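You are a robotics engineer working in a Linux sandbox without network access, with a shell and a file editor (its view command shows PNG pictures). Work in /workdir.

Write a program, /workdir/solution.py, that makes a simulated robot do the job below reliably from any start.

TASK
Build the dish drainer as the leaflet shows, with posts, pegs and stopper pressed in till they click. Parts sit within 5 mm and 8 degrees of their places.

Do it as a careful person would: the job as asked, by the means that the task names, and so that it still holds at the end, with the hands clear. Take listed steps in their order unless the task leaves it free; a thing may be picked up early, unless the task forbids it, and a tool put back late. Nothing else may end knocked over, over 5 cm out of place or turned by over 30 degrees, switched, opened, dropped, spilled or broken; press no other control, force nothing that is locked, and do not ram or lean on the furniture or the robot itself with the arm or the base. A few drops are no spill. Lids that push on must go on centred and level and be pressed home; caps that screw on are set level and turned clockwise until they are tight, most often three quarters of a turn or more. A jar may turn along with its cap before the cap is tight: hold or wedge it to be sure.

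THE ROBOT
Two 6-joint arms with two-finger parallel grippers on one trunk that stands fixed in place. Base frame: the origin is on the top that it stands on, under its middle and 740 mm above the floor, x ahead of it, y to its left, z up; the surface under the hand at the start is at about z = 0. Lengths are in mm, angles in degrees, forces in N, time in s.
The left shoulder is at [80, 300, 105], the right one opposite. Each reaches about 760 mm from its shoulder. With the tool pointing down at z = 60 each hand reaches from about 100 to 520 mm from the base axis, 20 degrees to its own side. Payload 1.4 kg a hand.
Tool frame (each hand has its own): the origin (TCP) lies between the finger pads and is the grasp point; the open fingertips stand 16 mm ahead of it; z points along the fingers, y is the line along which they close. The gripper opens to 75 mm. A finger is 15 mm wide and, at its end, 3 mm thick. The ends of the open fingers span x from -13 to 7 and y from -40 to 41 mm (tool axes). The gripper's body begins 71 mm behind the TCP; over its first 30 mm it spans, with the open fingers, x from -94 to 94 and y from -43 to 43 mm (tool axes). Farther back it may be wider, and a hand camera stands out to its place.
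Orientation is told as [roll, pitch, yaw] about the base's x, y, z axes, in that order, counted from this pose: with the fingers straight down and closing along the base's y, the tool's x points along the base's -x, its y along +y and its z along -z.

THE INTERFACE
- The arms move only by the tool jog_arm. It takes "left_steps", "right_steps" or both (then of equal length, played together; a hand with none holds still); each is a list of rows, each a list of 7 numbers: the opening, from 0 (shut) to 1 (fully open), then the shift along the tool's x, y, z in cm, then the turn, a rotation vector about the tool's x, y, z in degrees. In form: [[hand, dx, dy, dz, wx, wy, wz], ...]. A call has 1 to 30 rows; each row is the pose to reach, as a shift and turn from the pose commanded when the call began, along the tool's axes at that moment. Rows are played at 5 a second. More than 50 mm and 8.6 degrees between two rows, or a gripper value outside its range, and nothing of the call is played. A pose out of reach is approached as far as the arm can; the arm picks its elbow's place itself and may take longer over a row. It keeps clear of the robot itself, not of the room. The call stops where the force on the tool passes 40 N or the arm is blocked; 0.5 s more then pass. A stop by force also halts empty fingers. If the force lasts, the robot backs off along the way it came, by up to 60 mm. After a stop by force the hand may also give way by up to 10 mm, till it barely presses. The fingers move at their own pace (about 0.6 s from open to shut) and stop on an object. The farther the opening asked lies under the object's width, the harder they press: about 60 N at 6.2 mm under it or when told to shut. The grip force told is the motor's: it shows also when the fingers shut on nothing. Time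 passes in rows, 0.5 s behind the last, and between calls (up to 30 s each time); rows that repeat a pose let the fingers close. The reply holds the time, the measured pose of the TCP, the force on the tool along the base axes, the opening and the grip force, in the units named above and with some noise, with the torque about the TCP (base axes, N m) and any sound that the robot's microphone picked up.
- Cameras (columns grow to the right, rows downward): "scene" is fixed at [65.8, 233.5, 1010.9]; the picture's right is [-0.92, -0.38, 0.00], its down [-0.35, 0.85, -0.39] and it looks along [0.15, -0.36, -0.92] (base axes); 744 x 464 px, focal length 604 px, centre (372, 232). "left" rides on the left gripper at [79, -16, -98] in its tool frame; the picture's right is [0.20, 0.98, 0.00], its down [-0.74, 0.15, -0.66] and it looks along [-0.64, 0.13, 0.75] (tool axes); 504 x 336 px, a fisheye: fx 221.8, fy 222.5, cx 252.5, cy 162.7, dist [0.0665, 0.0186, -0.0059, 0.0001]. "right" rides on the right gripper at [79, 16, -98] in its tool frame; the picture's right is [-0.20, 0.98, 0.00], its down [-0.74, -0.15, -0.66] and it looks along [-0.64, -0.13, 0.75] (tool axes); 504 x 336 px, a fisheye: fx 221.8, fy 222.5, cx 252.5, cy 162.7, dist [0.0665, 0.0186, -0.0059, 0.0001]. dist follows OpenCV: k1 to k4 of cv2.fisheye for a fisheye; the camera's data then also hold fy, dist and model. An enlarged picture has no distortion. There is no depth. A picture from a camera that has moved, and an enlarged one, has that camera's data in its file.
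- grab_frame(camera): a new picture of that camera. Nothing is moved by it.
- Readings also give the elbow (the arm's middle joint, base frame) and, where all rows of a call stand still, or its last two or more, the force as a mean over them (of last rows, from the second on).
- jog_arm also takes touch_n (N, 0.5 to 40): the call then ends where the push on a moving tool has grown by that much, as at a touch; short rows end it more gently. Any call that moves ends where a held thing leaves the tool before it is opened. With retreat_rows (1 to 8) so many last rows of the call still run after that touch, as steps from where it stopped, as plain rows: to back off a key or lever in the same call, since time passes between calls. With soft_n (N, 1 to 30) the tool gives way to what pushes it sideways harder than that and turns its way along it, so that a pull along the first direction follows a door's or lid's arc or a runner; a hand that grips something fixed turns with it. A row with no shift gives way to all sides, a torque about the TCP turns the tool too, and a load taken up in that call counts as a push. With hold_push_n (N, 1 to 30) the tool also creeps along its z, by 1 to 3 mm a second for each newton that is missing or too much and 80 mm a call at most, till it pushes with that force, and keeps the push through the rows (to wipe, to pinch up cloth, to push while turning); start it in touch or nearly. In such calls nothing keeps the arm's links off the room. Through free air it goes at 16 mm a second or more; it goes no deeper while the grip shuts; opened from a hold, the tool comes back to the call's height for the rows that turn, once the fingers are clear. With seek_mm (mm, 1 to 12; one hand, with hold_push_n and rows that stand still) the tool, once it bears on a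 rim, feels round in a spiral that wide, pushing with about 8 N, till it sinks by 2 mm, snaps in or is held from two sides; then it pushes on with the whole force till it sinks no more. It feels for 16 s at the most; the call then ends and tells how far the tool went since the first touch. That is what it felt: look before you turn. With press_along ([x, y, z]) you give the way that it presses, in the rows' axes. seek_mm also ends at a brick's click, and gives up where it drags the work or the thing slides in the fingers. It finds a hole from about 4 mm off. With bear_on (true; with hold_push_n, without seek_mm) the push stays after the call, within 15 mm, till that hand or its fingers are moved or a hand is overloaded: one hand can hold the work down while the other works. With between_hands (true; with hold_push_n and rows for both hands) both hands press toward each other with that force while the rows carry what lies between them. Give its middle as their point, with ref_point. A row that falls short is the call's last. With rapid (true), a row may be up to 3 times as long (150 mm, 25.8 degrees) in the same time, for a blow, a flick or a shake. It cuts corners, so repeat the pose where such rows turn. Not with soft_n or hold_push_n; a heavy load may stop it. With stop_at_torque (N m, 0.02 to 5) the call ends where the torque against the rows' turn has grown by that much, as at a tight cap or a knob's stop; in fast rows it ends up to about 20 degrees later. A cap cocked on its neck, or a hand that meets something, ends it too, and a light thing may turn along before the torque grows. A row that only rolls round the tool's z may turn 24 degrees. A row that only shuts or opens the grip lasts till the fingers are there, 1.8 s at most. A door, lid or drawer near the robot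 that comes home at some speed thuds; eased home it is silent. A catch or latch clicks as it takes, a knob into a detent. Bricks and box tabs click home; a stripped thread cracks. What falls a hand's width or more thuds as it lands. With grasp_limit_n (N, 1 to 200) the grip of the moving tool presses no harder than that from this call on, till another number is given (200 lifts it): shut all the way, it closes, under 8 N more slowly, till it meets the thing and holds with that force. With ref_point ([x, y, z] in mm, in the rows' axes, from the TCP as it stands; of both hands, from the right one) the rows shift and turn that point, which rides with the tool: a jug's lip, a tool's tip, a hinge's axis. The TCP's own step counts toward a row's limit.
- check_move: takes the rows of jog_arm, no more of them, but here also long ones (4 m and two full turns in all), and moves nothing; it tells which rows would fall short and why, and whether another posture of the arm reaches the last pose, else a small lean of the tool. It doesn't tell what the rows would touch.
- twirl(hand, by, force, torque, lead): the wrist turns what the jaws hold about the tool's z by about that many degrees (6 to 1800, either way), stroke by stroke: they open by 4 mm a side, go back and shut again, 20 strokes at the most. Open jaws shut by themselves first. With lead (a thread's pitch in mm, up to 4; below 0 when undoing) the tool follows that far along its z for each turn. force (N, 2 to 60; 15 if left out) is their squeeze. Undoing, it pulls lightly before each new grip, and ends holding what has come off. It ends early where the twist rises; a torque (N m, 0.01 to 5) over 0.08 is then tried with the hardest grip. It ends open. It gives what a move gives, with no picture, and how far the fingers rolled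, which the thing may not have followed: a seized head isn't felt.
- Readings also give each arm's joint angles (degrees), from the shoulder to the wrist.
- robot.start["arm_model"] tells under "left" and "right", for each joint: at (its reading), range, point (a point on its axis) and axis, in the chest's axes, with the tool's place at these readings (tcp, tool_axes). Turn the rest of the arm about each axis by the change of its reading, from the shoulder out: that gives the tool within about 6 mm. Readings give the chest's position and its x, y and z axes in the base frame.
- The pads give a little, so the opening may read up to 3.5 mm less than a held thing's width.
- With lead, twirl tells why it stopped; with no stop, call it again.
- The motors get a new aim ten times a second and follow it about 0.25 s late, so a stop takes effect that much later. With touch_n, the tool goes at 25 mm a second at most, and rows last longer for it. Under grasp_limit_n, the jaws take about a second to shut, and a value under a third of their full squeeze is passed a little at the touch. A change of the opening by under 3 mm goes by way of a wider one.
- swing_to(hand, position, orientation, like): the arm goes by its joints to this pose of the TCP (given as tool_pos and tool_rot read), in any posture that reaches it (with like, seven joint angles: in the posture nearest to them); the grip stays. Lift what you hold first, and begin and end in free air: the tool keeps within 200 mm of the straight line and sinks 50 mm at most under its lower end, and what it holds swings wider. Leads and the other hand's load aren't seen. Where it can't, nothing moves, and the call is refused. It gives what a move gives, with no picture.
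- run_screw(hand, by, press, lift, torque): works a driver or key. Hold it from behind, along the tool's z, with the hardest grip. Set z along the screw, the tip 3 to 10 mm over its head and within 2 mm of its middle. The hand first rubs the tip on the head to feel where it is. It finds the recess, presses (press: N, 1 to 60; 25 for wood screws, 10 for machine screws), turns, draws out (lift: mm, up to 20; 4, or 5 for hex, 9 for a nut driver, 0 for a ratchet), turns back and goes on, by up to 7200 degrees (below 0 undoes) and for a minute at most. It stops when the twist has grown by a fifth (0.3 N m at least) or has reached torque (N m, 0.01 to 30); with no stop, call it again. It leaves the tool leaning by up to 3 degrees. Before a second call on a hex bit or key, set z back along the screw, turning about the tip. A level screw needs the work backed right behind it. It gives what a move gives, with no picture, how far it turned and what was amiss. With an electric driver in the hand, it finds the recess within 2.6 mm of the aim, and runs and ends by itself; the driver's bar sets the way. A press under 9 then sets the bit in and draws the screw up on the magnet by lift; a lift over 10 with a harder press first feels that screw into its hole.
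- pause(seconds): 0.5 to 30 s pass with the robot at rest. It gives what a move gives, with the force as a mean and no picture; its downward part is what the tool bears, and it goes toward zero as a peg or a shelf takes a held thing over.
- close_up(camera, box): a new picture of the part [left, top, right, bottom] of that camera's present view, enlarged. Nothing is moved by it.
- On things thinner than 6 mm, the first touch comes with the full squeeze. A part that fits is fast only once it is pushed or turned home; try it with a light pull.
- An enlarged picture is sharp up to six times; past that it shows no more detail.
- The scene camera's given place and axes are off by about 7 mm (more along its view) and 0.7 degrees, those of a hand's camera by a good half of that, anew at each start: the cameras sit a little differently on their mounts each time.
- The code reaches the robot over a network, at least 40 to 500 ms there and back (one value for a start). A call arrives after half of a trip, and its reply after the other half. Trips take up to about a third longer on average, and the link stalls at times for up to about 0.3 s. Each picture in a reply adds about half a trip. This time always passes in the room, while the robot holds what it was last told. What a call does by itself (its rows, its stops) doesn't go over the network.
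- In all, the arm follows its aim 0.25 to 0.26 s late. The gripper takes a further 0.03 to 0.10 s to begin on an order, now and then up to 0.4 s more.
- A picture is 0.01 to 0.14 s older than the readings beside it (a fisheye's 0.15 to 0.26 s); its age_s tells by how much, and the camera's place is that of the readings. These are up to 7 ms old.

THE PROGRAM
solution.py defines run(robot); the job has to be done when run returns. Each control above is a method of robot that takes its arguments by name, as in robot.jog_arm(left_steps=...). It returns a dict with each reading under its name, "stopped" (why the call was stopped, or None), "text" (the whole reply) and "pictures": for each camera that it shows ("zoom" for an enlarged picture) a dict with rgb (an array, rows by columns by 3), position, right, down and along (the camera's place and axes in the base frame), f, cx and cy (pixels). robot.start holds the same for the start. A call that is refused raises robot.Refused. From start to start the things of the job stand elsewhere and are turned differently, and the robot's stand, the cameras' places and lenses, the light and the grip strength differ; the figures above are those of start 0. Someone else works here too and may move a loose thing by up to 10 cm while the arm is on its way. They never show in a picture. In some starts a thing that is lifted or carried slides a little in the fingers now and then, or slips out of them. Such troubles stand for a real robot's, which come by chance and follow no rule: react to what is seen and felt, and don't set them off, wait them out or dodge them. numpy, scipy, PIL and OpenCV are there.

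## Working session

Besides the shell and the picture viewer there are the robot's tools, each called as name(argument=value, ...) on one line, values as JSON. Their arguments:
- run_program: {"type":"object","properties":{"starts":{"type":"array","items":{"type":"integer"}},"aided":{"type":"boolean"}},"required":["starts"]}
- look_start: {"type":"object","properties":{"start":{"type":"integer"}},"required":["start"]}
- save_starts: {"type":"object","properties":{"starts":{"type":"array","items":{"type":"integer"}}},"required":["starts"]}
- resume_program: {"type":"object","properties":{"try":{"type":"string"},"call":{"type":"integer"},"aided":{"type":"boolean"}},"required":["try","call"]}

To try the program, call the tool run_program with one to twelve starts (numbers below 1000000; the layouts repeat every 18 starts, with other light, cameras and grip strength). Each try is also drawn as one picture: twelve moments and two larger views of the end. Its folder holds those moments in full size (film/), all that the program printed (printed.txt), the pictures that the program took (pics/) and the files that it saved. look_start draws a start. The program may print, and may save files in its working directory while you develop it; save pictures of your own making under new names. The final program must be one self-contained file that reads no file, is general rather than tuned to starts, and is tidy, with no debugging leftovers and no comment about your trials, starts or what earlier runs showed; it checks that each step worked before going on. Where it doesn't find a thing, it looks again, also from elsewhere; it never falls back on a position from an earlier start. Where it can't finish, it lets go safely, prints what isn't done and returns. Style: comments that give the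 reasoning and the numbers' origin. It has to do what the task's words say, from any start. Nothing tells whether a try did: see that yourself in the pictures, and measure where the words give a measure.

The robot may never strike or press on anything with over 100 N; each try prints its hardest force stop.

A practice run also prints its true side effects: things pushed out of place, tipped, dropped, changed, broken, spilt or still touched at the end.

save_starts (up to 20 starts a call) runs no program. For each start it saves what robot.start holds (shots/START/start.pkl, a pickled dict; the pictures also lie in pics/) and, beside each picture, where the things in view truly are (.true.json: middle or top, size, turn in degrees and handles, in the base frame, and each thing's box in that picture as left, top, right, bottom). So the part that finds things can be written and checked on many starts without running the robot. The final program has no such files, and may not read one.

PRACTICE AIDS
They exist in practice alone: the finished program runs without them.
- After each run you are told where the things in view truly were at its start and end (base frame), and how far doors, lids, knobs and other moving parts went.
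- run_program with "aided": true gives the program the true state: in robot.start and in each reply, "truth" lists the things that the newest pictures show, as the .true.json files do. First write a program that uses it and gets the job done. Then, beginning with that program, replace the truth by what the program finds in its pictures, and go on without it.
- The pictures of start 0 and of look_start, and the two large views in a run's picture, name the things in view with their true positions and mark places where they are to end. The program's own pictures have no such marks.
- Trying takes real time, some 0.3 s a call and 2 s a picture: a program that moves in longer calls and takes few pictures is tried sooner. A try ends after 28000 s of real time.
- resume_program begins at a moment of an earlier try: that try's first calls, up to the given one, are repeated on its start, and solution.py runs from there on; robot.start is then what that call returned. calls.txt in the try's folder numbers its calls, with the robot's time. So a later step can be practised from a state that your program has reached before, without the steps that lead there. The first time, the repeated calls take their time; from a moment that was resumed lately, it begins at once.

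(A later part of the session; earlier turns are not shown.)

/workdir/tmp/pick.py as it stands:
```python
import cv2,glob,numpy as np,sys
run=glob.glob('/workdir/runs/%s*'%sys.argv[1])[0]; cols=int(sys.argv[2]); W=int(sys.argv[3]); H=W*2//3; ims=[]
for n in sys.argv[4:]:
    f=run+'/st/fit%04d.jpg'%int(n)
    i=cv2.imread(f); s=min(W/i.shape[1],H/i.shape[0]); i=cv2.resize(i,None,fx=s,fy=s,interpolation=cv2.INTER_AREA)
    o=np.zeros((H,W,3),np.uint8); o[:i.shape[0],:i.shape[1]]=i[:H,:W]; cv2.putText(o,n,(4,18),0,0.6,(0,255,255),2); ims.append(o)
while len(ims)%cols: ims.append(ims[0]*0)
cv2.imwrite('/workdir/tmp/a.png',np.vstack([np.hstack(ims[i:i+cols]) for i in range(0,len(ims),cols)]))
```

```bash
cd /workdir && cat src/j_job.py
```

```text
# ---------------------------------------------------------------- setting a part in

class Insertion:
    """Brings the part that a hand holds over its seat, aims by eye, and lowers it."""

    def __init__(self, job, hand, seat):
        self.job, self.hand, self.seat = job, hand, seat
        self.arm, self.part, self.tray = hand.arm, hand.arm.held, job.world.tray
        self.kind, self.depth = self.part.kind, DEPTH[self.part.kind]
        self.helper = None  # the other hand, once its camera watches too
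        self.clicks = hand.clicks

    def clicked(self):
        return self.hand.clicks > self.clicks

    def at(self, height):
        """The tool's pose with the part that high above its seat."""
        return raised(self.tray.pose() @ self.seat, height) @ inv(self.part.relative())

    def misses(self):
        """Where each of the part's feet or holes is, seen from its place."""
        return apply(inv(self.tray.pose() @ self.seat) @ self.part.pose(), TIPS[self.kind]) - TIPS[self.kind]

    def height(self):
        return self.misses()[:, 2].max()

    def doubt(self):
        """By how many mm the sideways misses are unsure."""
        belief, tray, part = self.job.world.belief, self.tray, self.part
        _, J = belief.slope(lambda x: inv(tray.pose(x)) @ part.pose(x), np.union1d(tray.own, part.unknowns()), belief.x)
        return max(math.sqrt(np.trace(moved_to(J @ belief.P @ J.T, pose(-tip))[:2, :2])) for tip in TIPS[self.kind])

    def watched(self):
        """The points for a second camera: a part's foot, or a rail's ends, the one far from its own camera first."""
        tips = apply(self.part.pose(), TIPS[self.kind])
        if self.kind not in RAILS:
            return [tips.mean(0)]
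        return sorted(tips, key=lambda tip: -np.linalg.norm(tip - self.arm.camera.pose()[:3, 3]))

    def hover(self):
        hand = self.hand
        hand.grasp = hand.grasp.moved(inv(self.part.relative()))
        costs, turns = rate_putting(self.job.world, self.arm, self.part, self.seat, [hand.grasp], ease=3.0)
        log(' put cost', costs)  # dbg
        if not np.isfinite(costs[0]):
            raise Trouble('no room to set in the ' + self.kind)
        self.seat = self.seat @ turns[0]
        self.job.draw_near(hand, lambda: self.at(self.depth + HOVER), self.tray)

    def measure(self, shot, load=True, close=False):
        """Measures the tray and, with `load`, the held part."""
        job, tray, part = self.job, self.tray, self.part
        pins = [post for post in job.world.all('post') if post.home and self.kind in RAILS]
        own = shot.arm is self.arm
        fit = job.observe(shot, tray, None if close else STRAYED, pins, 0.4 if own else 0.5)
        if own and fit.denies():
            tray.lose()
            raise Trouble('the tray has been moved')
        if load and own:
            job.observe(shot, part, in_hand(SLID, part), least=0.4)
        elif load and not job.observe(shot, part, least=0.55).shows(0.55) and self.kind not in RAILS:
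            job.observe(shot, part, in_hand(SLID, part), least=0.7)  # its own camera sees it edge-on and may have erred
        show(job, shot)  # dbg

    def measure_above(self):
        """A rail's ends stick out from under the hand, so the scene camera's close-ups can show them."""
        scene = self.job.look('scene')
        for point in self.watched():
            if scene.shows(point + ring(14, 0, 8)).mean() > 0.6:
                self.measure(self.job.zoom(scene, point, 60), close=True)
        log(' above', np.round(self.misses(), 1).tolist(), round(self.doubt(), 2))  # dbg

    def measure_aside(self):
        """One camera is unsure along its line of sight; the other hand's looks across that line."""
        job, other, point = self.job, self.job.other(self.hand), self.watched()[0]
        if self.helper:
            shot = job.look(other.name)
        else:
            own = self.arm.camera.pose()[:3, 3]
            shot = job.view(point, 280.0, [other], own) or job.view(point, 420.0, [other], own)
        if shot:
            self.helper = other
            job.correct(shot)
            if self.kind in RAILS:
                self.measure(shot)
            self.measure(job.zoom(shot, point, 55), close=True)
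        log(' aside', np.round(self.misses(), 1).tolist(), round(self.doubt(), 2), bool(shot))  # dbg

    def aim(self):
        """Comes down to just over the rim till the camera finds it well within the catch; tells whether it may go in."""
        for turn in range(4):
            # A rail's far end may hang lower than it seems and drag on its pin, so each try stays higher.
            clear = self.depth + 4 + (2 + 2 * turn) * (self.kind in RAILS)
            self.hand.approach(self.at(clear + HOVER - 4), self.at(clear))
            log(' aim ', np.round(self.misses(), 1).tolist())  # dbg
            if self.hand.force()[2] > 12:  # it touches already, so it hangs lower in the fingers than it seemed
                log(' touches', self.hand.force())  # dbg
                self.part.loosen(in_hand(SLID, self.part))
                return False
            # So near the dark hole, the part's own outline is misleading.
            self.measure(self.job.look(self.hand.name), load=False)
            log(' tips', np.round(self.misses(), 1).tolist(), round(self.doubt(), 2))  # dbg
            miss = np.linalg.norm(self.misses()[:, :2], axis=1).max() / CATCH[self.kind]
            if miss < 0.6 + 0.1 * turn:
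                break
        return miss < 2

    def press(self, feel):
        """Pushes a plug, a hoop or a cup in; tells whether it is home."""
        hand, plugged = self.hand, self.kind in PLUGGED

        def home():
            return self.clicked() if plugged else self.height() < 4

        def on_rim():
            return not home() and self.height() > 9

        hand.sink(self.height() - (self.depth - 3))
        log(' sunk', np.round(self.misses(), 1).tolist(), hand.force())  # dbg
        hand.push(5, 9)  # lightly at first: a hard push on the rim bends the wrist aside and drags the tray
        log(' pushed', np.round(self.misses(), 1).tolist(), hand.force(), home())  # dbg
        if self.kind == 'cup' and not home():  # it hangs on a corner; a wider search would twist it in the fingers
            hand.push(6, 10, seek_mm=2)
            log(' sought', np.round(self.misses(), 1).tolist(), hand.force(), home())  # dbg
        elif feel and on_rim():
            hand.push(8, 10, seek_mm=5)
            log(' sought', np.round(self.misses(), 1).tolist(), hand.force(), home())  # dbg
        for force in (20, 28, 30) if plugged else (8, 12):
            if not home() and not on_rim():
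                hand.push(force, 5)
        return home()

    def thread(self):
        """Lowers a rail onto its two pins; tells whether both went in.

        An end that rests on its pin makes too little force to be felt, so the cameras check.
        """
        self.hand.sink(self.misses()[:, 2].mean() - (self.depth - 12))
        self.arm.set_slack([0.3, 0.3, 0.3, 1.2, 1.2, 1.0])
        self.measure(self.job.look(self.hand.name))
        self.measure_above()
        if self.helper:
            self.measure(self.job.look(self.helper.name))
        misses = self.misses()
        log(' half', np.round(misses, 1).tolist(), self.hand.force())  # dbg
        self.arm.set_slack(Arm.SLACK)
        entered = misses[:, 2].max() < self.depth - 6 and np.abs(misses[:, :2]).max() < 5
        if entered and misses[:, 2].min() > EARLY[self.kind] + 1:
            self.hand.sink(misses[:, 2].min() - EARLY[self.kind])
        return entered

    def back_out(self):
        """Lifts the part for another try; tells whether it came free. A plug that doesn't is fast, click or no click."""
        self.hand.anchor()
        height = self.depth + HOVER - min(self.misses()[:, 2].min(), self.depth - 6)
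        return self.job.lift(self.hand, height, doubtful=self.kind in PLUGGED and self.height() < 6)

    def release(self):
        job, hand, part = self.job, self.hand, self.part
        back = hand.grasp.moved(inv(part.relative())).back
        proven = self.kind in PLUGGED and self.clicked()
        hand.let_go()
        part.put(self.tray, self.seat, CLICKED if self.kind in PLUGGED else IN_HOLE[self.kind])
        part.home = True
        if self.kind not in RAILS:
            hand.anchor()
        hand.line(self.arm.pose() @ pose((0, 0, -back)), rest=0 if proven else 4)
        self.tray.loosen(NUDGED)
        if not proven:
            shot = job.look(hand.name)
            job.observe(shot, self.tray, STRAYED, least=0.4)
            job.verify(shot, part)
            show(job, shot)  # dbg

    def run(self):
        hand, part = self.hand, self.part
        self.hover()
        for attempt in range(4):
            self.tray.loosen(NUDGED)
            part.loosen(in_hand(0.3 * GRIPPED, part))
            self.measure(self.job.look(hand.name))
            log(' tips', np.round(self.misses(), 1).tolist(), round(self.doubt(), 2))  # dbg
            if self.kind in RAILS:
                self.measure_above()
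            if attempt or self.doubt() > max(0.6 * CATCH[self.kind], 0.95):
                self.measure_aside()
            shift, turn = gap(hand.grasp.G, inv(part.relative()))
            if shift > 8 or turn > 6:  # it has slid, so the hand needs another posture
                self.hover()
                self.measure(self.job.look(hand.name), load=False)
            home = self.aim() and (self.thread() if self.kind in RAILS else self.press(feel=attempt > 0))
            log(' in', np.round(self.misses(), 1).tolist(), hand.force(), home)  # dbg
            if home or not self.back_out():
                return self.release()
        raise Trouble('the %s does not go in' % self.kind)


# ---------------------------------------------------------------- the job

class Job(Lookout):
    def loaded(self):
        return next((hand for hand in self.hands.values() if hand.arm.held), None)

    def verify(self, shot, part):
        if self.observe(shot, part, least=0.4).denies():
            part.lose()
            raise Trouble('the %s is not in its seat' % part.kind)

    def lift(self, hand, height, doubtful, rest=4):
        """Raises the held part; tells whether it came free. If the tray comes along, both are set down again."""
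        there, tray = hand.arm.pose(), self.world.tray
        hand.line(raised(there, height), rest=4 if doubtful else rest)
        if doubtful and self.observe_loose(self.look(hand.name), tray, 0.4).denies():
            log(' STUCK')  # dbg
            hand.line(there, rest=0)
            tray.loosen(3 * NUDGED)
            return False
        return True

    def sight(self, hand, part):
        """Measures a part that stands in front of the hand, and what it stands in."""
        shot, board = self.look(hand.name), part.parent
        if isinstance(board, Arm):
            self.correct(shot)
            part.loosen(spread(2.5, 1.0))  # the two arms' errors don't cancel
            self.observe(shot, part, spread(7, 4))
            if part.kind == 'stopper':  # too little of it shows beside the giver's fingers
                shot = self.zoom(shot, part.middle(part.pose()), 45)
                self.observe(shot, part)
            show(self, shot)  # dbg
            return
        if board:
            board.loosen(NUDGED)
            if self.observe_loose(shot, board, 0.4).denies():
                board.lose()
                raise Trouble('the %s has been moved' % board.kind)
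            fit = self.observe(shot, part)
        else:
            self.correct(shot, but=part)
            part.loosen(level(NUDGED, part.pose()))
            fit = self.observe_loose(shot, part)
        self.review(shot, [part, board], 300)
        show(self, shot)  # dbg
        # A part that is merely hidden is taken where it was last seen, if the open fingers allow for the doubt.
        if not fit.shows() and (fit.total >= 10 or self.world.doubt(hand.arm, hand.arm.true_angles(), part) > 3.5):
            part.lose()
        if self.missing():
            raise Trouble('not where it was: ' + ', '.join(t.kind for t in self.missing()))

    def take(self, plan):
        """Picks a part up, or takes it over from the other hand."""
        part, grasp, arm, back, at = plan.part, plan.grasp, plan.arm, plan.back, plan.at
        hand, giver, opening = self.hands[arm.name], self.loaded(), plan.opening(self.world)
        log('PLAN', part.kind, arm.name, round(plan.cost, 1), grasp.G[:3, 3], grasp.G[:3, 2], part.pose()[:3, 3], part.pose()[:3, 2], round(opening - grasp.width), 'HANDOVER' if giver else '')  # dbg
        if giver:
            self.go(giver, plan.giving)
            shot = self.look(giver.name)
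            self.correct(shot)
            self.observe(shot, part, in_hand(SLID, part), least=0.4)
            show(self, shot)  # dbg
        hand.fingers(opening)
        self.draw_near(hand, lambda: at(back), part)
        for _ in range(3):
            self.sight(hand, part)
            log(' pre', twist(arm.pose(), at(back)) * [1, 1, 1, 57, 57, 57])  # dbg
            shift, turn = gap(arm.pose(), at(back))
            if shift < 7 and turn < 3:
                break
            hand.line(at(back))
        for turn in range(3):
            hand.approach(at(back - 2), at(), 3.5)  # slowly, since the joints trail their aims unequally
            off = twist(arm.pose(), at())
            log(' at', off * [1, 1, 1, 57, 57, 57], hand.force())  # dbg
            if np.abs(off[:3] / [2.5 if part.kind in PLUGGED else 4.5, 1.8, 2.0]).max() < 1 + 0.3 * turn:
                break
        height, on_tray = lift_of(part), part.astray and (np.abs((inv(self.world.tray.pose()) @ part.pose())[:2, 3]) < 170).all()
        hand.fingers(0.0)
        off = twist(arm.pose(), at())
        log(' shut', arm.opening, off * [1, 1, 1, 57, 57, 57], hand.force())  # dbg
        if not max(grasp.width - 5, 0.6) < arm.opening < grasp.width + 3:  # the pads give by up to 3.5 mm
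            hand.fingers(max(opening, min(arm.opening + 8, 75)))
            hand.line(at(back), rest=0)
            if not giver:
                part.lose()
            raise Trouble('the fingers missed the ' + part.kind)
        # The pads centre and square what they grip; only a hoop can swing round its tube.
        held = nudged(np.eye(4), off * [1, 0, 1, part.kind == 'hoop', 1, 0]) @ inv(grasp.G)
        part.put(arm, held, 0.0)
        part.loosen(in_hand(GRIPPED + 0.15 * SLID * bool(giver or part.astray), part))
        arm.held, hand.grasp = part, grasp
        if giver:
            giver.let_go()
            giver.line(giver.arm.pose() @ pose((0, 0, -giver.grasp.back - 20)), rest=0)
        elif not self.lift(hand, height, on_tray, rest=0):
            hand.let_go()
            part.lose()
            raise Trouble('the %s is caught in the tray' % part.kind)

    def choose(self, kind, seat, tried):
        """A plan for one of the parts of that kind: a stray one first, else the first of a row."""
        world = self.world
        parts = [p for p in world.all(kind) if p.known and not p.home]
        loose = [p for p in parts if p.parent in (None, world.tray)]
        if world.occupant(world.tray, seat):  # it has to come out and be pressed in properly
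            parts = loose = [world.occupant(world.tray, seat)]
        rows = [([p], 0, 0.0) for p in parts if p not in loose]
        for group, handovers, ease in [(loose, 0, 0.0), (loose, 2, 0.0), *rows, (parts, 2, 0.0), (parts, 2, 3.0), (parts, 2, 7.0)]:
            plans = [plan_picking(world, p, seat, handovers, ease, tried) for p in group]
            if any(plans):
                plan = min(filter(None, plans), key=lambda option: option.cost)
                tried.append((plan.arm, plan.grasp))
                return plan
        raise DeadEnd('no way to take the ' + kind)

    def regrasp(self, seat, tried):
        """Stands the held part on the table or passes it from hand to hand, till it is held so that it can be set in."""
        stood = False
        for _ in range(4):
            hand = self.loaded()
            arm, part = hand.arm, hand.arm.held
            held = hand.grasp.moved(inv(part.relative()))
            if np.isfinite(rate_putting(self.world, arm, part, seat, [held], ease=3.0)[0][0]):
                return
            if not stood and self.set_down(standing=True):
                stood, plan = True, self.choose(part.kind, seat, tried)
            else:
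                plan = plan_handover(self.world, arm, held, seat)
            if plan is None:
                raise Trouble('no way to hand over the ' + part.kind)
            self.take(plan)

    def set_down(self, standing):
        """Leaves the held part on an empty piece of the table; tells whether there was a way to."""
        hand = self.loaded()
        arm, part = hand.arm, hand.arm.held
        if standing and part.kind not in STEADY or plan_unloading(self.world, arm, standing) is None:
            return False
        shot = self.look(hand.name)
        self.observe(shot, part, in_hand(SLID, part), least=0.4)
        T = plan_unloading(self.world, arm, standing)
        if T is None:
            return False
        log('SET DOWN', standing, T[:3, 3], T[:3, 2])  # dbg
        self.go(hand, angles(arm.base, raised(T, 50)))
        self.correct(self.look(hand.name))
        hand.approach(raised(T, 25), T)
        there, back = part.pose(), hand.grasp.moved(inv(part.relative())).back
        hand.let_go()
        if standing:
            part.put(None, flat(*there[:2, 3], yaw_of(there)), 4 * NUDGED)
        else:
            part.lose()
        hand.line(arm.pose() @ pose((0, 0, -back)), rest=0)
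        return True

    def unload(self):
        if self.loaded() and not (self.set_down(standing=True) or self.set_down(standing=False)):
            raise Trouble('no room to put down the ' + self.loaded().arm.held.kind)

    def mount(self, kind, seat):
        """Gets a part of that kind into that seat, and starts over from what it sees whenever a step fails."""
        tried, troubles, failures = [], [], 0  # failures counts those with the part in the hand
        for attempt in range(7):
            try:
                if attempt:
                    for hand in self.hands.values():
                        hand.withdraw()
                if failures >= 2:
                    self.unload()
                shot = self.look('scene')
                self.review(shot)
                show(self, shot)  # dbg
                if self.missing():
                    for hand in self.hands.values():
                        hand.rise(190)
                    self.look_round(self.overview())
                if self.loaded() and self.loaded().arm.held.kind != kind:
                    self.unload()
                    continue
                if self.world.done(seat) or not self.world.tray.known:
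                    return
                if not self.loaded():
                    self.take(self.choose(kind, seat, tried))
                self.regrasp(seat, tried)
                return Insertion(self, self.loaded(), seat).run()
            except Trouble as why:
                print('%s: %s' % (kind, why))
                log('TROUBLE', why); mark(self, 'trouble')  # dbg
                failures = failures + 1 if self.loaded() else 0
                troubles.append(str(why))
                if isinstance(why, DeadEnd):
                    raise
                if troubles.count(str(why)) == 4:
                    return

    def inspect(self):
        """Looks whether the parts that sit loosely are still in their seats; in case of doubt, also from another side."""
        world, eye = self.world, None
        doubted = [part for part in world.standing_in(world.tray) if part.kind not in PLUGGED]
        for _ in range(2):
            shot = self.view(apply(world.tray.pose(), (0, 0, 50)), 340.0, unlike=eye)
            if not shot or not self.observe_loose(shot, world.tray, 0.4).shows(0.4):
                return
            fits = [self.observe(shot, part, least=0.4) for part in doubted]
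            show(self, shot)  # dbg
            doubted = [part for part, fit in zip(doubted, fits) if (fit.denies() if eye is None else not fit.shows(0.4))]
            if not doubted:
                return
            eye = shot.pose()[:3, 3]
        for part in doubted:
            part.lose()

    def open_seats(self):
        return [(kind, seat) for kind, seat in SEATS if not self.world.done(seat)]

    def fill(self, seats):
        """Mounts a part in each of these seats, if what carries it is there. Returns those with no way to take their part."""
        carriers, put_off = {'long rail': ['post'], 'short rail': ['post', 'long rail']}, []
        for kind, seat in seats:
            if self.world.tray.given_up:
                raise Trouble('there is no tray')
            if not any(other in carriers.get(kind, []) for other, _ in self.open_seats()):
                try:
                    self.mount(kind, seat)
                except DeadEnd:
                    put_off.append((kind, seat))
                mark(self, 'done %d %s' % ([s is seat or gap(s, seat)[0] < 1 for _, s in SEATS].index(True), kind))  # dbg
        return put_off

    def build(self):
        """The leaflet's steps in their order; then once more for what the inspection finds amiss."""
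        for _ in range(2):
            for thing in self.world.things:
                thing.given_up &= thing is self.world.leaflet
            put_off = []  # a part that is hemmed in may be free once the next step has taken its neighbours away
            for step in dict(self.open_seats()):
                put_off = self.fill(put_off + [(kind, seat) for kind, seat in self.open_seats() if kind == step])
            if self.world.tray.known:
                self.inspect()
            if not self.open_seats():
                break

    def finish(self):
        """Leaves the hands empty, drawn in and well above the work."""
        if self.loaded():
            self.loaded().withdraw()
            self.unload()
        for hand in self.hands.values():
            hand.rise(190)
        for hand in self.hands.values():
            self.park(hand, 10 * hand.arm.side)


def run(robot):
    job = Job(robot)
    for step in (job.survey, job.build, job.finish):
        try:
            step()
        except Trouble as why:
            print('Stopped:', why)
    undone = [kind for kind, _ in job.open_seats()]
    print('Not mounted: ' + ', '.join(undone) if undone else 'The dish drainer is built.')
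```

```bash
cd /workdir && cat src/i_look.py; tmp/lg.sh 037_start163 418 440 all | cut -c1-220
```

```text
# ---------------------------------------------------------------- looking

NUDGED = spread((1.5, 1.5, 0.1), (0.05, 0.05, 0.5))  # how far a thing shifts as it is worked on
STRAYED = spread((7, 7, 2), (0.5, 0.5, 4))           # how far round its place a picture is searched
GRIPPED = spread((0.9, 0.4, 1.1), (2.0, 0.6, 0.6))   # a part in the fingers, in the tool's axes
SLID = spread((4, 1, 5), (3, 8, 2))                  # the same, if it has slid


def in_hand(cov, part):
    """A covariance along the tool's axes, for the part that the tool holds. The pads keep a rail from rolling."""
    firm = np.diag([1, 1, 1, 0.25 if part.kind in RAILS else 1, 1, 1])
    return moved_to(firm @ cov @ firm, inv(part.relative()))


class Lookout:
    """Takes pictures, moves the hands' cameras to good views, and keeps the belief up to date."""

    def __init__(self, robot):
        self.robot, self.world = robot, World(robot.start)
        self.hands = {name: Hand(robot, self.world, name) for name in BASES}
        self.views = 0  # seeds the choice of views, so that a second look comes from elsewhere

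    def other(self, hand):
        return next(h for h in self.hands.values() if h is not hand)

    def park(self, hand, heading=None, way=None):
        """Draws a hand in, clear of the other arm and of the `way` that one is about to go."""
        postures = self.world.other(hand.arm).true_angles()[None] if way is None else way
        try:
            hand.travel(parking(self.world, hand.arm, heading, postures), rest=0)
        except Trouble:  # it stays where it is, and the other arm's routes go round it
            log(' park failed', sys.exc_info()[1])  # dbg
            pass

    def go(self, hand, q):
        """Travels to a posture. The other arm steps out of the way, unless it holds something."""
        arm, other = hand.arm, self.other(hand)
        way = np.linspace(arm.true_angles(), q, 5)
        if not other.arm.held and arm_gap(other.arm, other.arm.true_angles()[None], arm, way)[0] < 70:
            self.park(other, way=way)
        hand.travel(q)

    def draw_near(self, hand, goal, thing):
        """Travels to the tool pose goal() by that thing; if that is tight for what is known, with a look from above first."""
        arm = hand.arm
        q = angles(arm.base, goal())
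        doubt = self.world.doubt(arm, q, thing)
        room, opening = Room(self.world, arm, other_arm=False), max(hand.grip, arm.opening)
        log(' near', round(doubt, 1), round(room.gaps(q[None], opening, arm.load()).min(), 1))  # dbg
        if room.gaps(q[None], opening, arm.load()).min() < 4 * doubt - 3:
            self.go(hand, room.way_up(q, 45, opening)[-1])
            self.correct(self.look(hand.name))
        self.go(hand, angles(arm.base, goal()))

    def look(self, camera):
        pic = self.robot.grab_frame(camera=camera)['pictures'][camera]
        shot = Shot(self.world, camera, pic)
        keep(self, shot, pic)  # dbg
        return shot

    def zoom(self, shot, point, size):
        """A close-up of a picture just taken, which shows `size` mm round that point."""
        half = max(size * shot.view.f[0] / np.linalg.norm(point - shot.pose()[:3, 3]), 35)
        middle = np.clip(shot.pixels(point), half, [shot.view.w - half, shot.view.h - half])
        box = [int(v) for v in np.r_[middle - half, middle + half]]
        pic = self.robot.close_up(camera=shot.name, box=box)['pictures']['zoom']
        close = Shot(self.world, shot.name, pic, shot)
        keep(self, close, pic)  # dbg
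        return close

    def view(self, point, distance=380.0, hands=None, unlike=None):
        """A picture of that point from whichever free hand gets the better view; None if neither gets there."""
        self.views += 1
        options = [(vantage(self.world, hand.arm, point, self.views, distance, unlike), hand)
                   for hand in hands or self.hands.values() if not hand.arm.held]
        for _, q, hand in sorted([(*found, hand) for found, hand in options if found], key=lambda option: option[0]):
            try:
                self.go(hand, q)
                if hand.grip < 75:  # out of the picture's middle
                    hand.fingers(75.0)
                return self.look(hand.name)
            except Trouble:
                log(' view failed', sys.exc_info()[1])  # dbg
                continue
        return None

    def observe(self, shot, thing, wider=None, along=(), least=0.45):
        """Corrects the belief by the thing's edges; `wider` is how far it may have strayed meanwhile."""
        world = self.world
        fit = world.match(shot, thing, along=along)
        if wider is not None and (fit.share < 0.75 or thing.kind in RAILS):
            other = world.match(shot, thing, wider, along)
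            # A rail that has shifted lengthwise still matches in all but its ends.
            needed = 0.05 if thing.kind in RAILS else 0.12
            if other.share > max(fit.share + needed, least) and other.count > max(fit.count + 3, 14) and other.surprise < 20:
                log('  WIDER', thing.kind, round(fit.share, 2), fit.count)  # dbg
                thing.loosen(wider)
                fit = other
        before = inv(shot.pose()) @ thing.pose()  # dbg
        if fit.shows(least):
            world.accept(shot, thing, fit)
        log('  see', shot.name, thing.kind, round(fit.share, 2), fit.count, twist(before, fit.T) * [1, 1, 1, 57, 57, 57], thing.pose()[:3, 3], fit.shows(least))  # dbg
        return fit

    def observe_loose(self, shot, thing, least=0.45):
        """The same for a thing on the table, with what stands in it."""
        return self.observe(shot, thing, level(STRAYED, thing.pose()), self.world.standing_in(thing), least)

    def in_sight(self, shot, thing):
        corners = np.vstack(thing.shape.pieces)
        return shot.shows(apply(thing.pose(), np.vstack([corners, (corners + corners.mean(0)) / 2]))).mean()

    def landmarks(self, shot, least):
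        """The things on the table of which the picture should show that share."""
        return [t for t in self.world.loose() if t.known and t is not self.world.leaflet and self.in_sight(shot, t) > least]

    def correct(self, shot, but=None):
        """Corrects the camera's arm, and the things, by all that is in sight."""
        for thing in self.landmarks(shot, 0.4):
            if thing is not but:
                self.observe(shot, thing, along=self.world.standing_in(thing), least=0.5)

    def review(self, shot, but=(), reach=2000.0):
        """Notices which of the things within reach of the camera have been moved."""
        for thing in self.landmarks(shot, 0.6):
            if thing not in but and gap(thing.pose(), shot.pose())[0] < reach:
                fit = self.world.match(shot, thing, along=self.world.standing_in(thing))
                if fit.share < 0.6: log('  review', shot.name, thing.kind, round(fit.share, 2), fit.total)  # dbg
                if fit.share < 0.45 and self.observe_loose(shot, thing, 0.6).denies():
                    log('  LOST', thing.kind)  # dbg
                    thing.lose()

    def missing(self):
        return [t for t in self.world.loose() if not t.known and not t.given_up]

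    def take_stock(self, shot):
        """Corrects the known things by this picture, and looks for the others in it."""
        world, failed = self.world, set()
        self.correct(shot)
        find_jars(world, shot)
        for thing in self.missing():
            # The leaflet is found by the tray, and its pictures could pass for the smaller parts.
            needs = {'leaflet': world.tray, 'stopper': world.leaflet, 'short rail': world.leaflet}.get(thing.kind)
            if thing.astray:
                search_stray(world, shot, thing)
            elif needs not in self.missing() and thing.kind not in failed and not search(world, shot, thing):
                failed.add(thing.kind)
        show(self, shot)  # dbg

    def overview(self, scene=None):
        """A scene picture of the whole table: the arms step aside twice."""
        for headings in ({'left': 40, 'right': 70}, {'right': -50, 'left': -10}):
            for name, heading in headings.items():
                self.park(self.hands[name], heading)
            shot = self.look('scene')
            scene = shot.fill_from(scene) if scene else shot
        return scene

    def least_seen(self, sought, doubt):
        """The middle of the piece of table where the sought thing most likely is, given what was seen of each."""
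        world, x, y = self.world, GRID[..., 0], GRID[..., 1]
        free = (x > -40) & (x < 560) & (y > world.right_edge() + 10) & (y < min([jar[1] for jar in world.jars] + [380]))
        likely = 0.02 + (sought.last is not None and np.exp(-((GRID - sought.last[:2, 3]) ** 2).sum(-1) / 150 ** 2))
        things = [] if sought.astray else world.known()  # a dropped part may lie on other things
        solids = FEET['left'] + FEET['right'] + MAST + [s for t in things for s in placed(t.kind, t.pose())]
        free[free] = solid_gaps(np.c_[GRID[free], np.full(free.sum(), 10.0), np.zeros(free.sum())], solids) > 5
        blurred = cv2.GaussianBlur(doubt * free * likely, (0, 0), 40 / CELL)
        return np.r_[GRID[np.unravel_index((blurred * free).argmax(), x.shape)], 10]

    def look_round(self, scene):
        """Takes stock in a scene picture, then looks from above at hints, or where least was seen, till nothing is missing."""
        world, doubt, shot = self.world, np.ones(GRID.shape[:2]), scene
        for turn in range(20):
            if shot:
                strays = [t for t in self.missing() if t.astray]
                self.take_stock(shot)
                close = 1.0 if shot is scene else np.linalg.norm(GRID - shot.pose()[:2, 3], axis=-1) < 330
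                doubt *= 1 - (0.6 if strays else 0.9) * close * from_above(shot, unexplained(world, shot), 10)
            world.leaflet.given_up |= turn == 8  # it is then kept clear of wherever it could be
            if not self.missing():
                return
            sought = max(self.missing(), key=lambda t: t.hint[0])
            if sought.hint[1] is not None and turn % 3 != 2:
                at, sought.hint = sought.hint[1], (0.0, None)
            else:
                at = self.least_seen(sought, doubt)
            log(' look at', at, [t.kind for t in self.missing()])  # dbg
            doubt *= 1 - 0.6 * (np.linalg.norm(GRID - at[:2], axis=-1) < 70)
            shot = self.view(at, 280.0 if sought.astray and sought.kind != 'long rail' else 380.0,
                             unlike=sought.shots[0].pose()[:3, 3] if sought.shots else None)
        lost = self.missing()
        for thing in lost:
            thing.given_up = True
        raise Trouble('not found: ' + ', '.join(t.kind for t in lost))

    def survey(self):
        world = self.world
        for name in BASES:
            world.calibrate(Shot(world, name, self.robot.start['pictures'][name]))
        scene = Shot(world, 'scene', self.robot.start['pictures']['scene'])
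        find_jars(world, scene)
        find_wall(world, scene)
        for hand in self.hands.values():  # up, before anything is known of what stands round the hands
            hand.rise(190)
        scene = self.overview(scene)
        find_jars(world, scene)
        find_wall(world, scene)
        self.look_round(scene)
        # Each arm's errors are learnt from a safe height before it goes down.
        for name, thing in (('left', world.holder), ('right', world.tray)):
            shot = self.view(thing.pose()[:3, 3] - [30, 0, 0], hands=[self.hands[name]])
            if shot:
                self.take_stock(shot)
[418 1447]    lag [ 0.05  0.18 -0.43  0.44  0.03  0.22] [ 1. -1.  1. -1.  1.  1.] band [0.03 0.32 0.16 0.43 0.42 0.46] bias [ 0.02  0.22 -0.28  0.06 -0.05 -0.04] [ 5.6 -5.5  1.6]
[418 1447]  aim  [[-0.1, -0.4, 22.7], [-0.1, -0.8, 22.2]]
[419 1449]   see left tray 0.27 22 [ 0.13  0.8   0.36  0.06 -0.05  0.03] [ 412.51 -108.74   -1.63] False
[419 1449] TROUBLE the tray has been moved
[419 1449] MARK trouble
[424 1458]   route 3 0.4 21.6 [22.72 24.61] [208.34 264.55] 335 True
[426 1470]   route 3 0 40.0 [40. 40.] [206.45 169.62] 206 False
[428 1477]   route 2 0 31.4 [40.  31.4] [169.92 264.55] 265 False
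[429 1483]   route 1 0 23.0 [23.01 24.61] [262.51 264.55] 265 True
[431 1488]   see scene holder 1.0 136 [ 0.36 -0.54 -0.07  0.   -0.03  0.04] [365.45 190.25   0.35] True
[431 1488]   see scene rack 1.0 160 [ 0.56 -0.59  0.33 -0.07 -0.05 -0.15] [ 349.71 -342.68    0.12] True
[431 1489]   try tray [ 408. -108.    0.] -> [409.78 -89.05   1.82] 90 0.46 381
[431 1490]   try tray [ 408. -108.    0.] -> [ 411.09 -107.92    1.17] -90 0.8 655
[431 1493]  put cost [0.35]
[431 1493]  near 2.2 16.2
[431 1493]   route 2 0 16.2 [24.12 16.23] [263.98 127.23] 285 True
[432 1506]    lag [ 0.13 -0.01  0.3   0.29  0.08  0.17] [-1.  1. -1. -1. -1. -1.] band [0.03 0.32 0.16 0.43 0.42 0.46] bias [ 0.02  0.22 -0.28  0.06 -0.05 -0.04] [0.1 0.3 0.7]
[433 1508]   see left tray 0.35 33 [-0.55 -1.22 -1.91 -0.29  0.16 -0.07] [ 412.27 -108.25    0.01] False
[433 1509]   see left short rail 0.82 181 [ 0.1   0.21 -0.04  0.08 -0.01 -0.29] [413.11  32.59 107.51] True
[433 1509]  tips [[1.5, -2.4, 33.2], [1.5, -1.8, 31.7]] 3.08
[434 1512]  above [[1.5, -2.4, 33.2], [1.5, -1.8, 31.7]] 3.08
[434 1512]   route 1 0 22.9 [32.31 40.  ] [267.89 246.29] 285 False
[435 1519]    lag [-0.09  0.28  0.32 -0.03 -0.44  0.11] [ 1.  1. -1. -1. -1.  1.] band [0.08 0.03 0.25 0.41 0.46 0.5 ] bias [-0.04  0.03 -0.07 -0.07  0.02  0.07] [-6.9  0.7 -2.4]
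[436 1520]   see right tray 0.64 465 [ 0.17  0.95 -1.77 -0.08 -0.05  0.06] [ 413.13 -107.98   -0.1 ] True
[436 1521]   see right tray 0.41 28 [-0.07 -0.09 -0.01 -0.02  0.02 -0.  ] [ 413.13 -107.98   -0.1 ] False
[436 1521]   see right short rail 0.72 81 [ 0.4   0.34  1.2  -0.1  -0.17  0.14] [413.04  33.14 107.46] True
[437 1524]   see right tray 0.76 101 [ 0.41 -0.12 -0.16 -0.09 -0.15 -0.01] [ 413.24 -108.29   -0.13] True
[437 1524]   see right short rail 0.7 164 [ 0.04  0.08 -0.3  -0.12  0.11  0.02] [413.28  33.29 107.46] True
[437 1524]  aside [[0.6, -1.6, 33.2], [0.6, -1.2, 32.0]] 0.66 True
[438 1528]    lag [ 0.06 -0.08 -0.08 -0.15  0.06  0.26] [ 1. -1.  1. -1.  1.  1.] band [0.03 0.32 0.1  0.38 0.41 0.43] bias [ 0.06  0.22 -0.18  0.16 -0.02  0.03] [ 4.2 -4.7  1.4]
[438 1528]  aim  [[-0.9, 0.4, 21.9], [-0.9, -0.2, 22.5]]
[439 1530]   see left tray 0.3 25 [-0.13  0.51 -0.17 -0.08 -0.04  0.09] [ 413.37 -108.3    -0.11] False
[439 1530]  tips [[-0.9, 0.4, 21.9], [-0.9, -0.2, 22.5]] 0.87
[440 1539]   text {'touch_n': 12} | 
```

```bash
cd /workdir && grep -n "def denies" -B12 -A6 src/*.py | head -60; python3 tmp/pick.py 037_start163 2 800 412 419 433 439; ls runs/037_start163/st | head -5
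```

```text
src/b_vision.py-357-
src/b_vision.py-358-    `info` and `pull` are what the picture alone tells: curvature and slope of its log-likelihood at T.
src/b_vision.py-359-    """
src/b_vision.py-360-
src/b_vision.py-361-    def __init__(self, T, info=None, pull=None, share=0.0, count=0, total=0):
src/b_vision.py-362-        self.T, self.info, self.pull = T, info, pull
src/b_vision.py-363-        self.share, self.count, self.total = share, count, total
src/b_vision.py-364-        self.surprise = 0.0  # the squared number of standard deviations from the expected pose
src/b_vision.py-365-
src/b_vision.py-366-    def shows(self, least=0.45):
src/b_vision.py-367-        return self.share > least and self.count >= 10
src/b_vision.py-368-
src/b_vision.py:369:    def denies(self):
src/b_vision.py-370-        """Enough of the body should be in sight, and it isn't."""
src/b_vision.py-371-        return self.share < 0.3 and self.total >= 20
src/b_vision.py-372-
src/b_vision.py-373-
src/b_vision.py-374-def refine(view, body, T, prior, cov, others=(), blocked=None, reaches=(6, 4, 2.5, 2, 2)):
src/b_vision.py-375-    """Pulls the model's edges onto the picture's, held by the prior pose and its covariance."""
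fit0008.jpg
fit0010.jpg
fit0012.jpg
fit0013.jpg
fit0018.jpg[ WARN:0@0.016] global loadsave.cpp:275 findDecoder imread_('/workdir/runs/037_start163/st/fit0419.jpg'): can't open/read file: check file path/integrity
Traceback (most recent call last):
  File "/workdir/tmp/pick.py", line 5, in <module>
    i=cv2.imread(f); s=min(W/i.shape[1],H/i.shape[0]); i=cv2.resize(i,None,fx=s,fy=s,interpolation=cv2.INTER_AREA)
                             ^^^^^^^
AttributeError: 'NoneType' object has no attribute 'shape'
```

View /workdir/tmp/a.png

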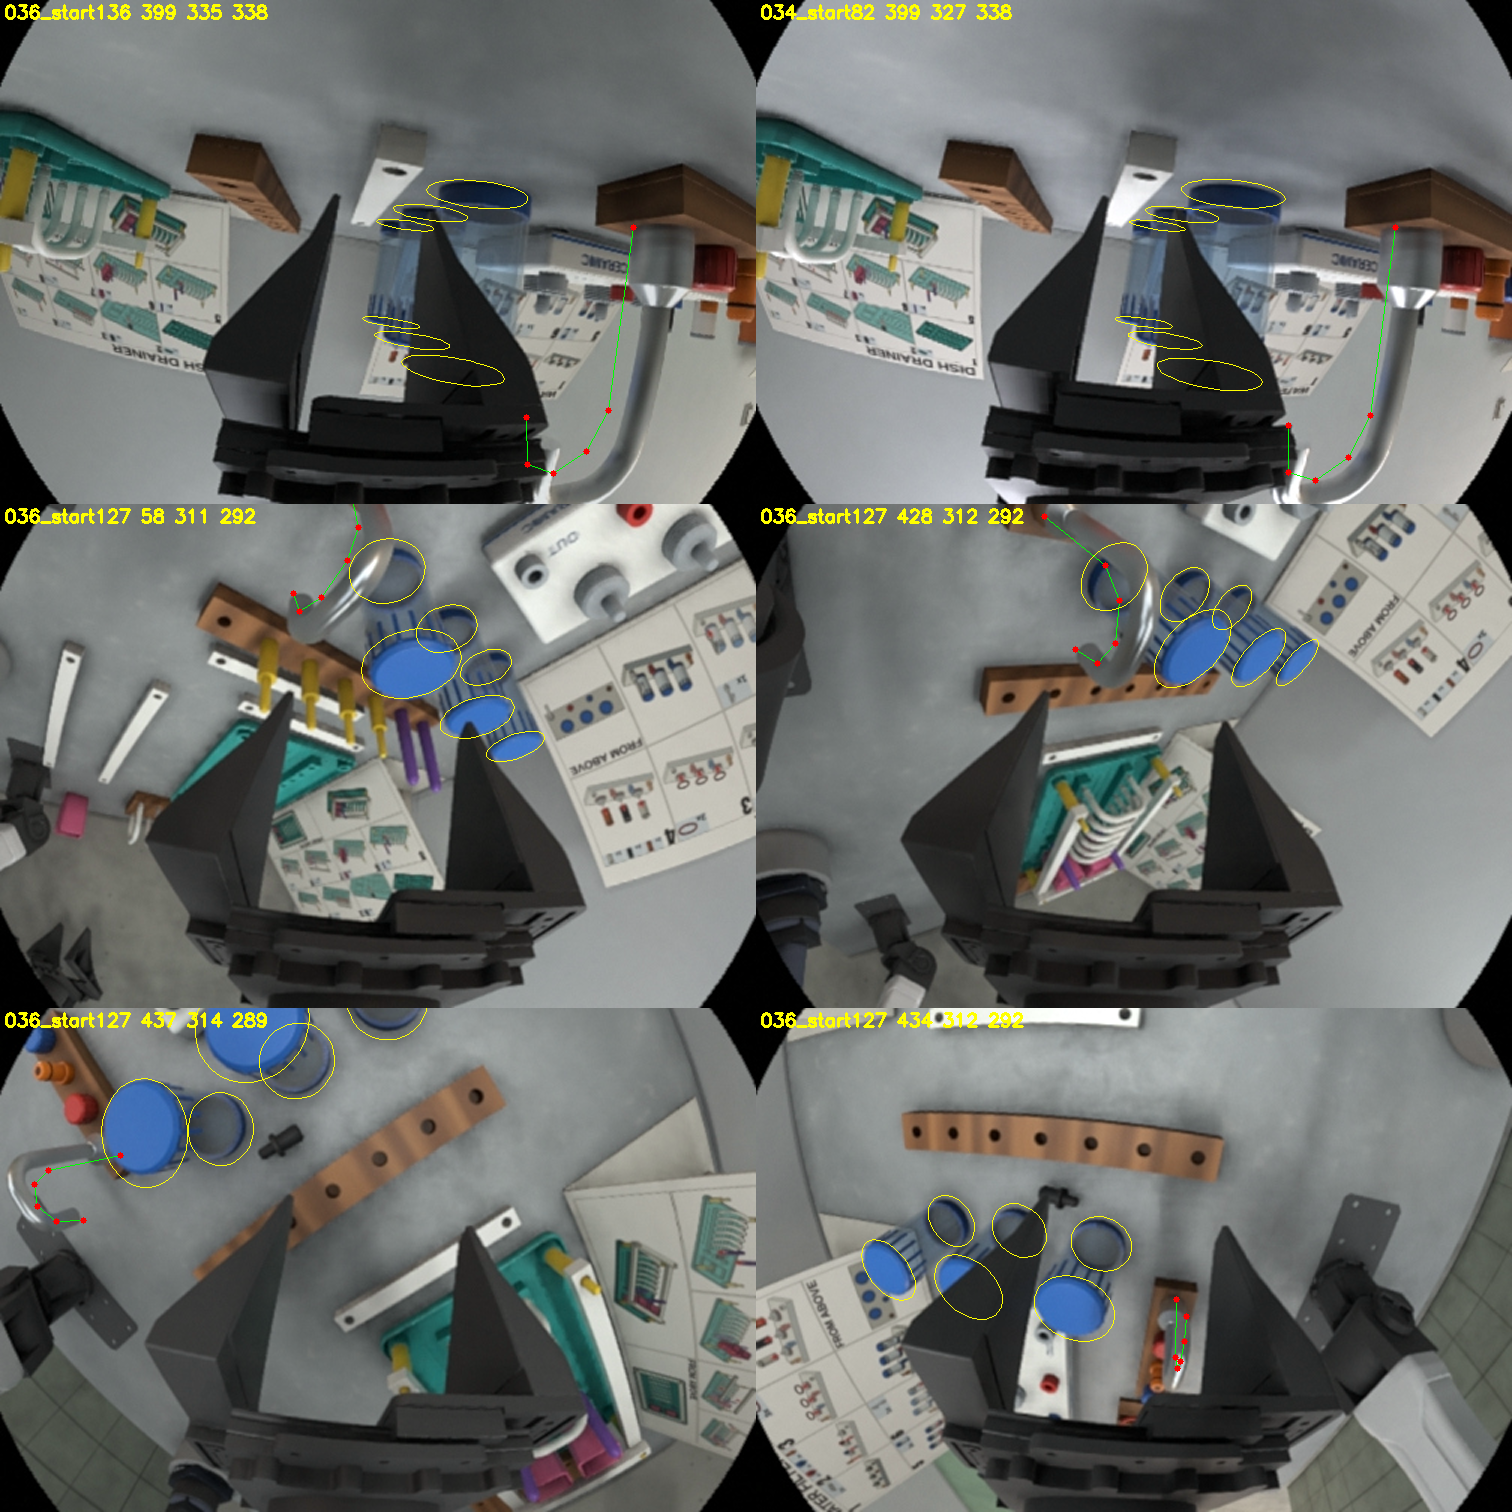

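```bash
cd /workdir && python3 tmp/pick.py 037_start163 2 800 412 416 433 439
```

```text
(no output)
```

View /workdir/tmp/a.png

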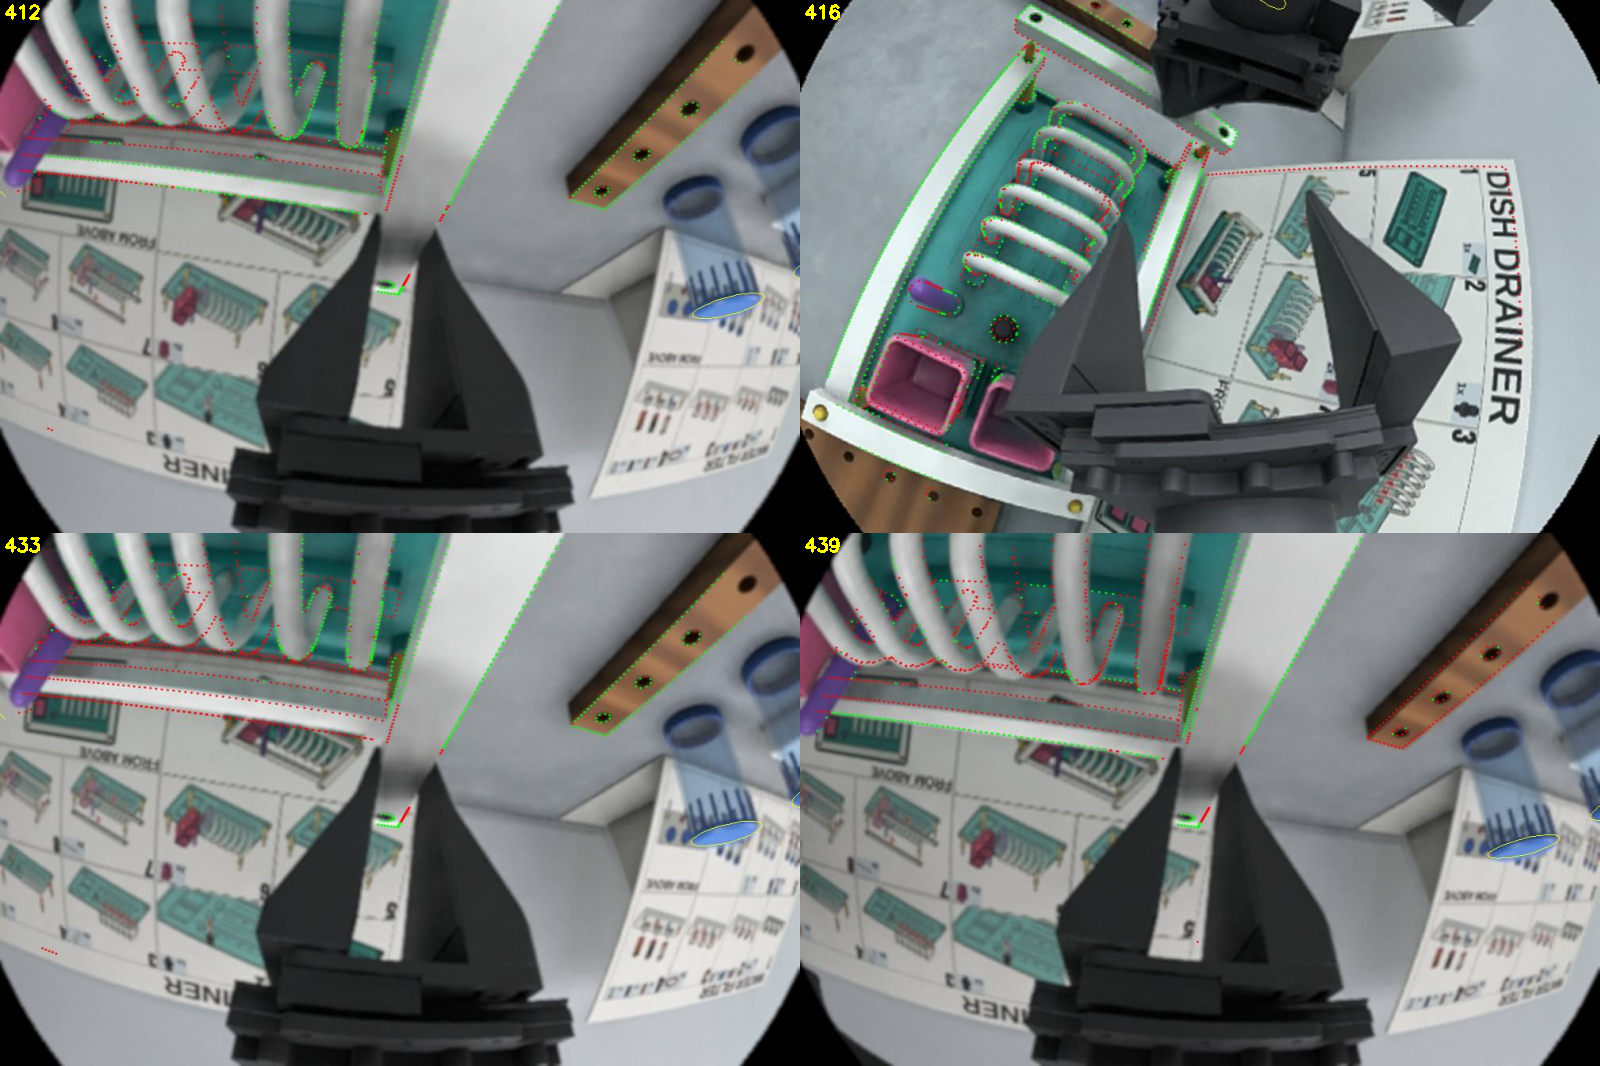

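```bash
cd /workdir && cat tmp/pre.py | head -60; grep -h "see scene tray" runs/037_*/log.txt | awk '{print $6}' | sort | uniq -c | head -60; grep -c "tray has been moved" runs/03[2-7]_*/log.txt | grep -v ":0"
```

```text
import glob
exec(''.join(open(f).read() for f in sorted(glob.glob('/workdir/src/*.py')))+open('/workdir/tmp/dev.py').read())
def truth(i):
    seen={}
    for c in ['scene','left','right']:
        for t in json.load(open(f'/workdir/shots/{i}/pics/000_{c}.true.json'))['things']: seen[(t['name'],tuple(t['centre']))]=t
    return list(seen.values())
def start(i): return pickle.load(open(f'/workdir/shots/{i}/start.pkl','rb'))
import types
_mod = types.ModuleType('sol'); sys.modules['sol'] = _mod
for _k, _v in list(globals().items()):
    if isinstance(_v, type) and _v.__module__ == __name__: _v.__module__ = 'sol'; setattr(_mod, _k, _v)
class U(pickle.Unpickler):
    def persistent_load(self, k): return None if k == 'robot' else SHAPES[k]
def undump(path): return U(open(path, 'rb')).load()
def shot_of(run,no):
    d=glob.glob('/workdir/runs/%s*'%run)[0]
    w,name,pic,gain,aim=undump(d+'/st/shot%04d.pkl'%no)
    if pic['rgb'].ndim<3: pic['rgb']=cv2.imdecode(pic['rgb'],1)
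    w.belief.P=w.belief.P.astype(float)+1e-9*np.eye(len(w.belief.P))*np.diag(w.belief.P)
    if 'jars' in w.__dict__:
        w.jar_rays=w.rays_to(w.__dict__.pop('jars')); y=w.__dict__.pop('wall'); w.wall_rays=w.rays_to([(100,y,0),(500,y,0)]) if y else []
    for t in w.things: t.__dict__.setdefault('given_up',False); t.__dict__.setdefault('home',False); t.__dict__.setdefault('leads',[]); t.__dict__.setdefault('shots',[])
    s=Shot(w,name,pic); 
    if np.abs(aim-np.eye(4)).max()>1e-9:
        fake=types.SimpleNamespace(view=types.SimpleNamespace(gain=gain,given=s.view.given@inv(aim))); s=Shot(w,name,pic,fake)
    s.no=no
    return w,s
def keep(*a): pass
def show(*a): pass
def mark(*a): pass
def brief(t): return t
      1 0.25
      1 0.32
      1 0.44
      1 0.45
      1 0.53
      1 0.58
      1 0.6
      1 0.62
      1 0.63
      1 0.66
      4 0.68
      1 0.69
      4 0.7
      4 0.72
      3 0.73
      1 0.74
      1 0.75
      1 0.76
      2 0.77
      3 0.78
      6 0.79
      2 0.8
      1 0.81
      7 0.82
      2 0.83
      3 0.84
      1 0.85
      7 0.86
      2 0.87
      4 0.88
      2 0.89
      7 0.9
      5 0.91
      5 0.93
      4 0.94
      5 0.95
      1 0.96
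      3 0.97
      2 0.99
      1 1.0
runs/037_start163/log.txt:1
```

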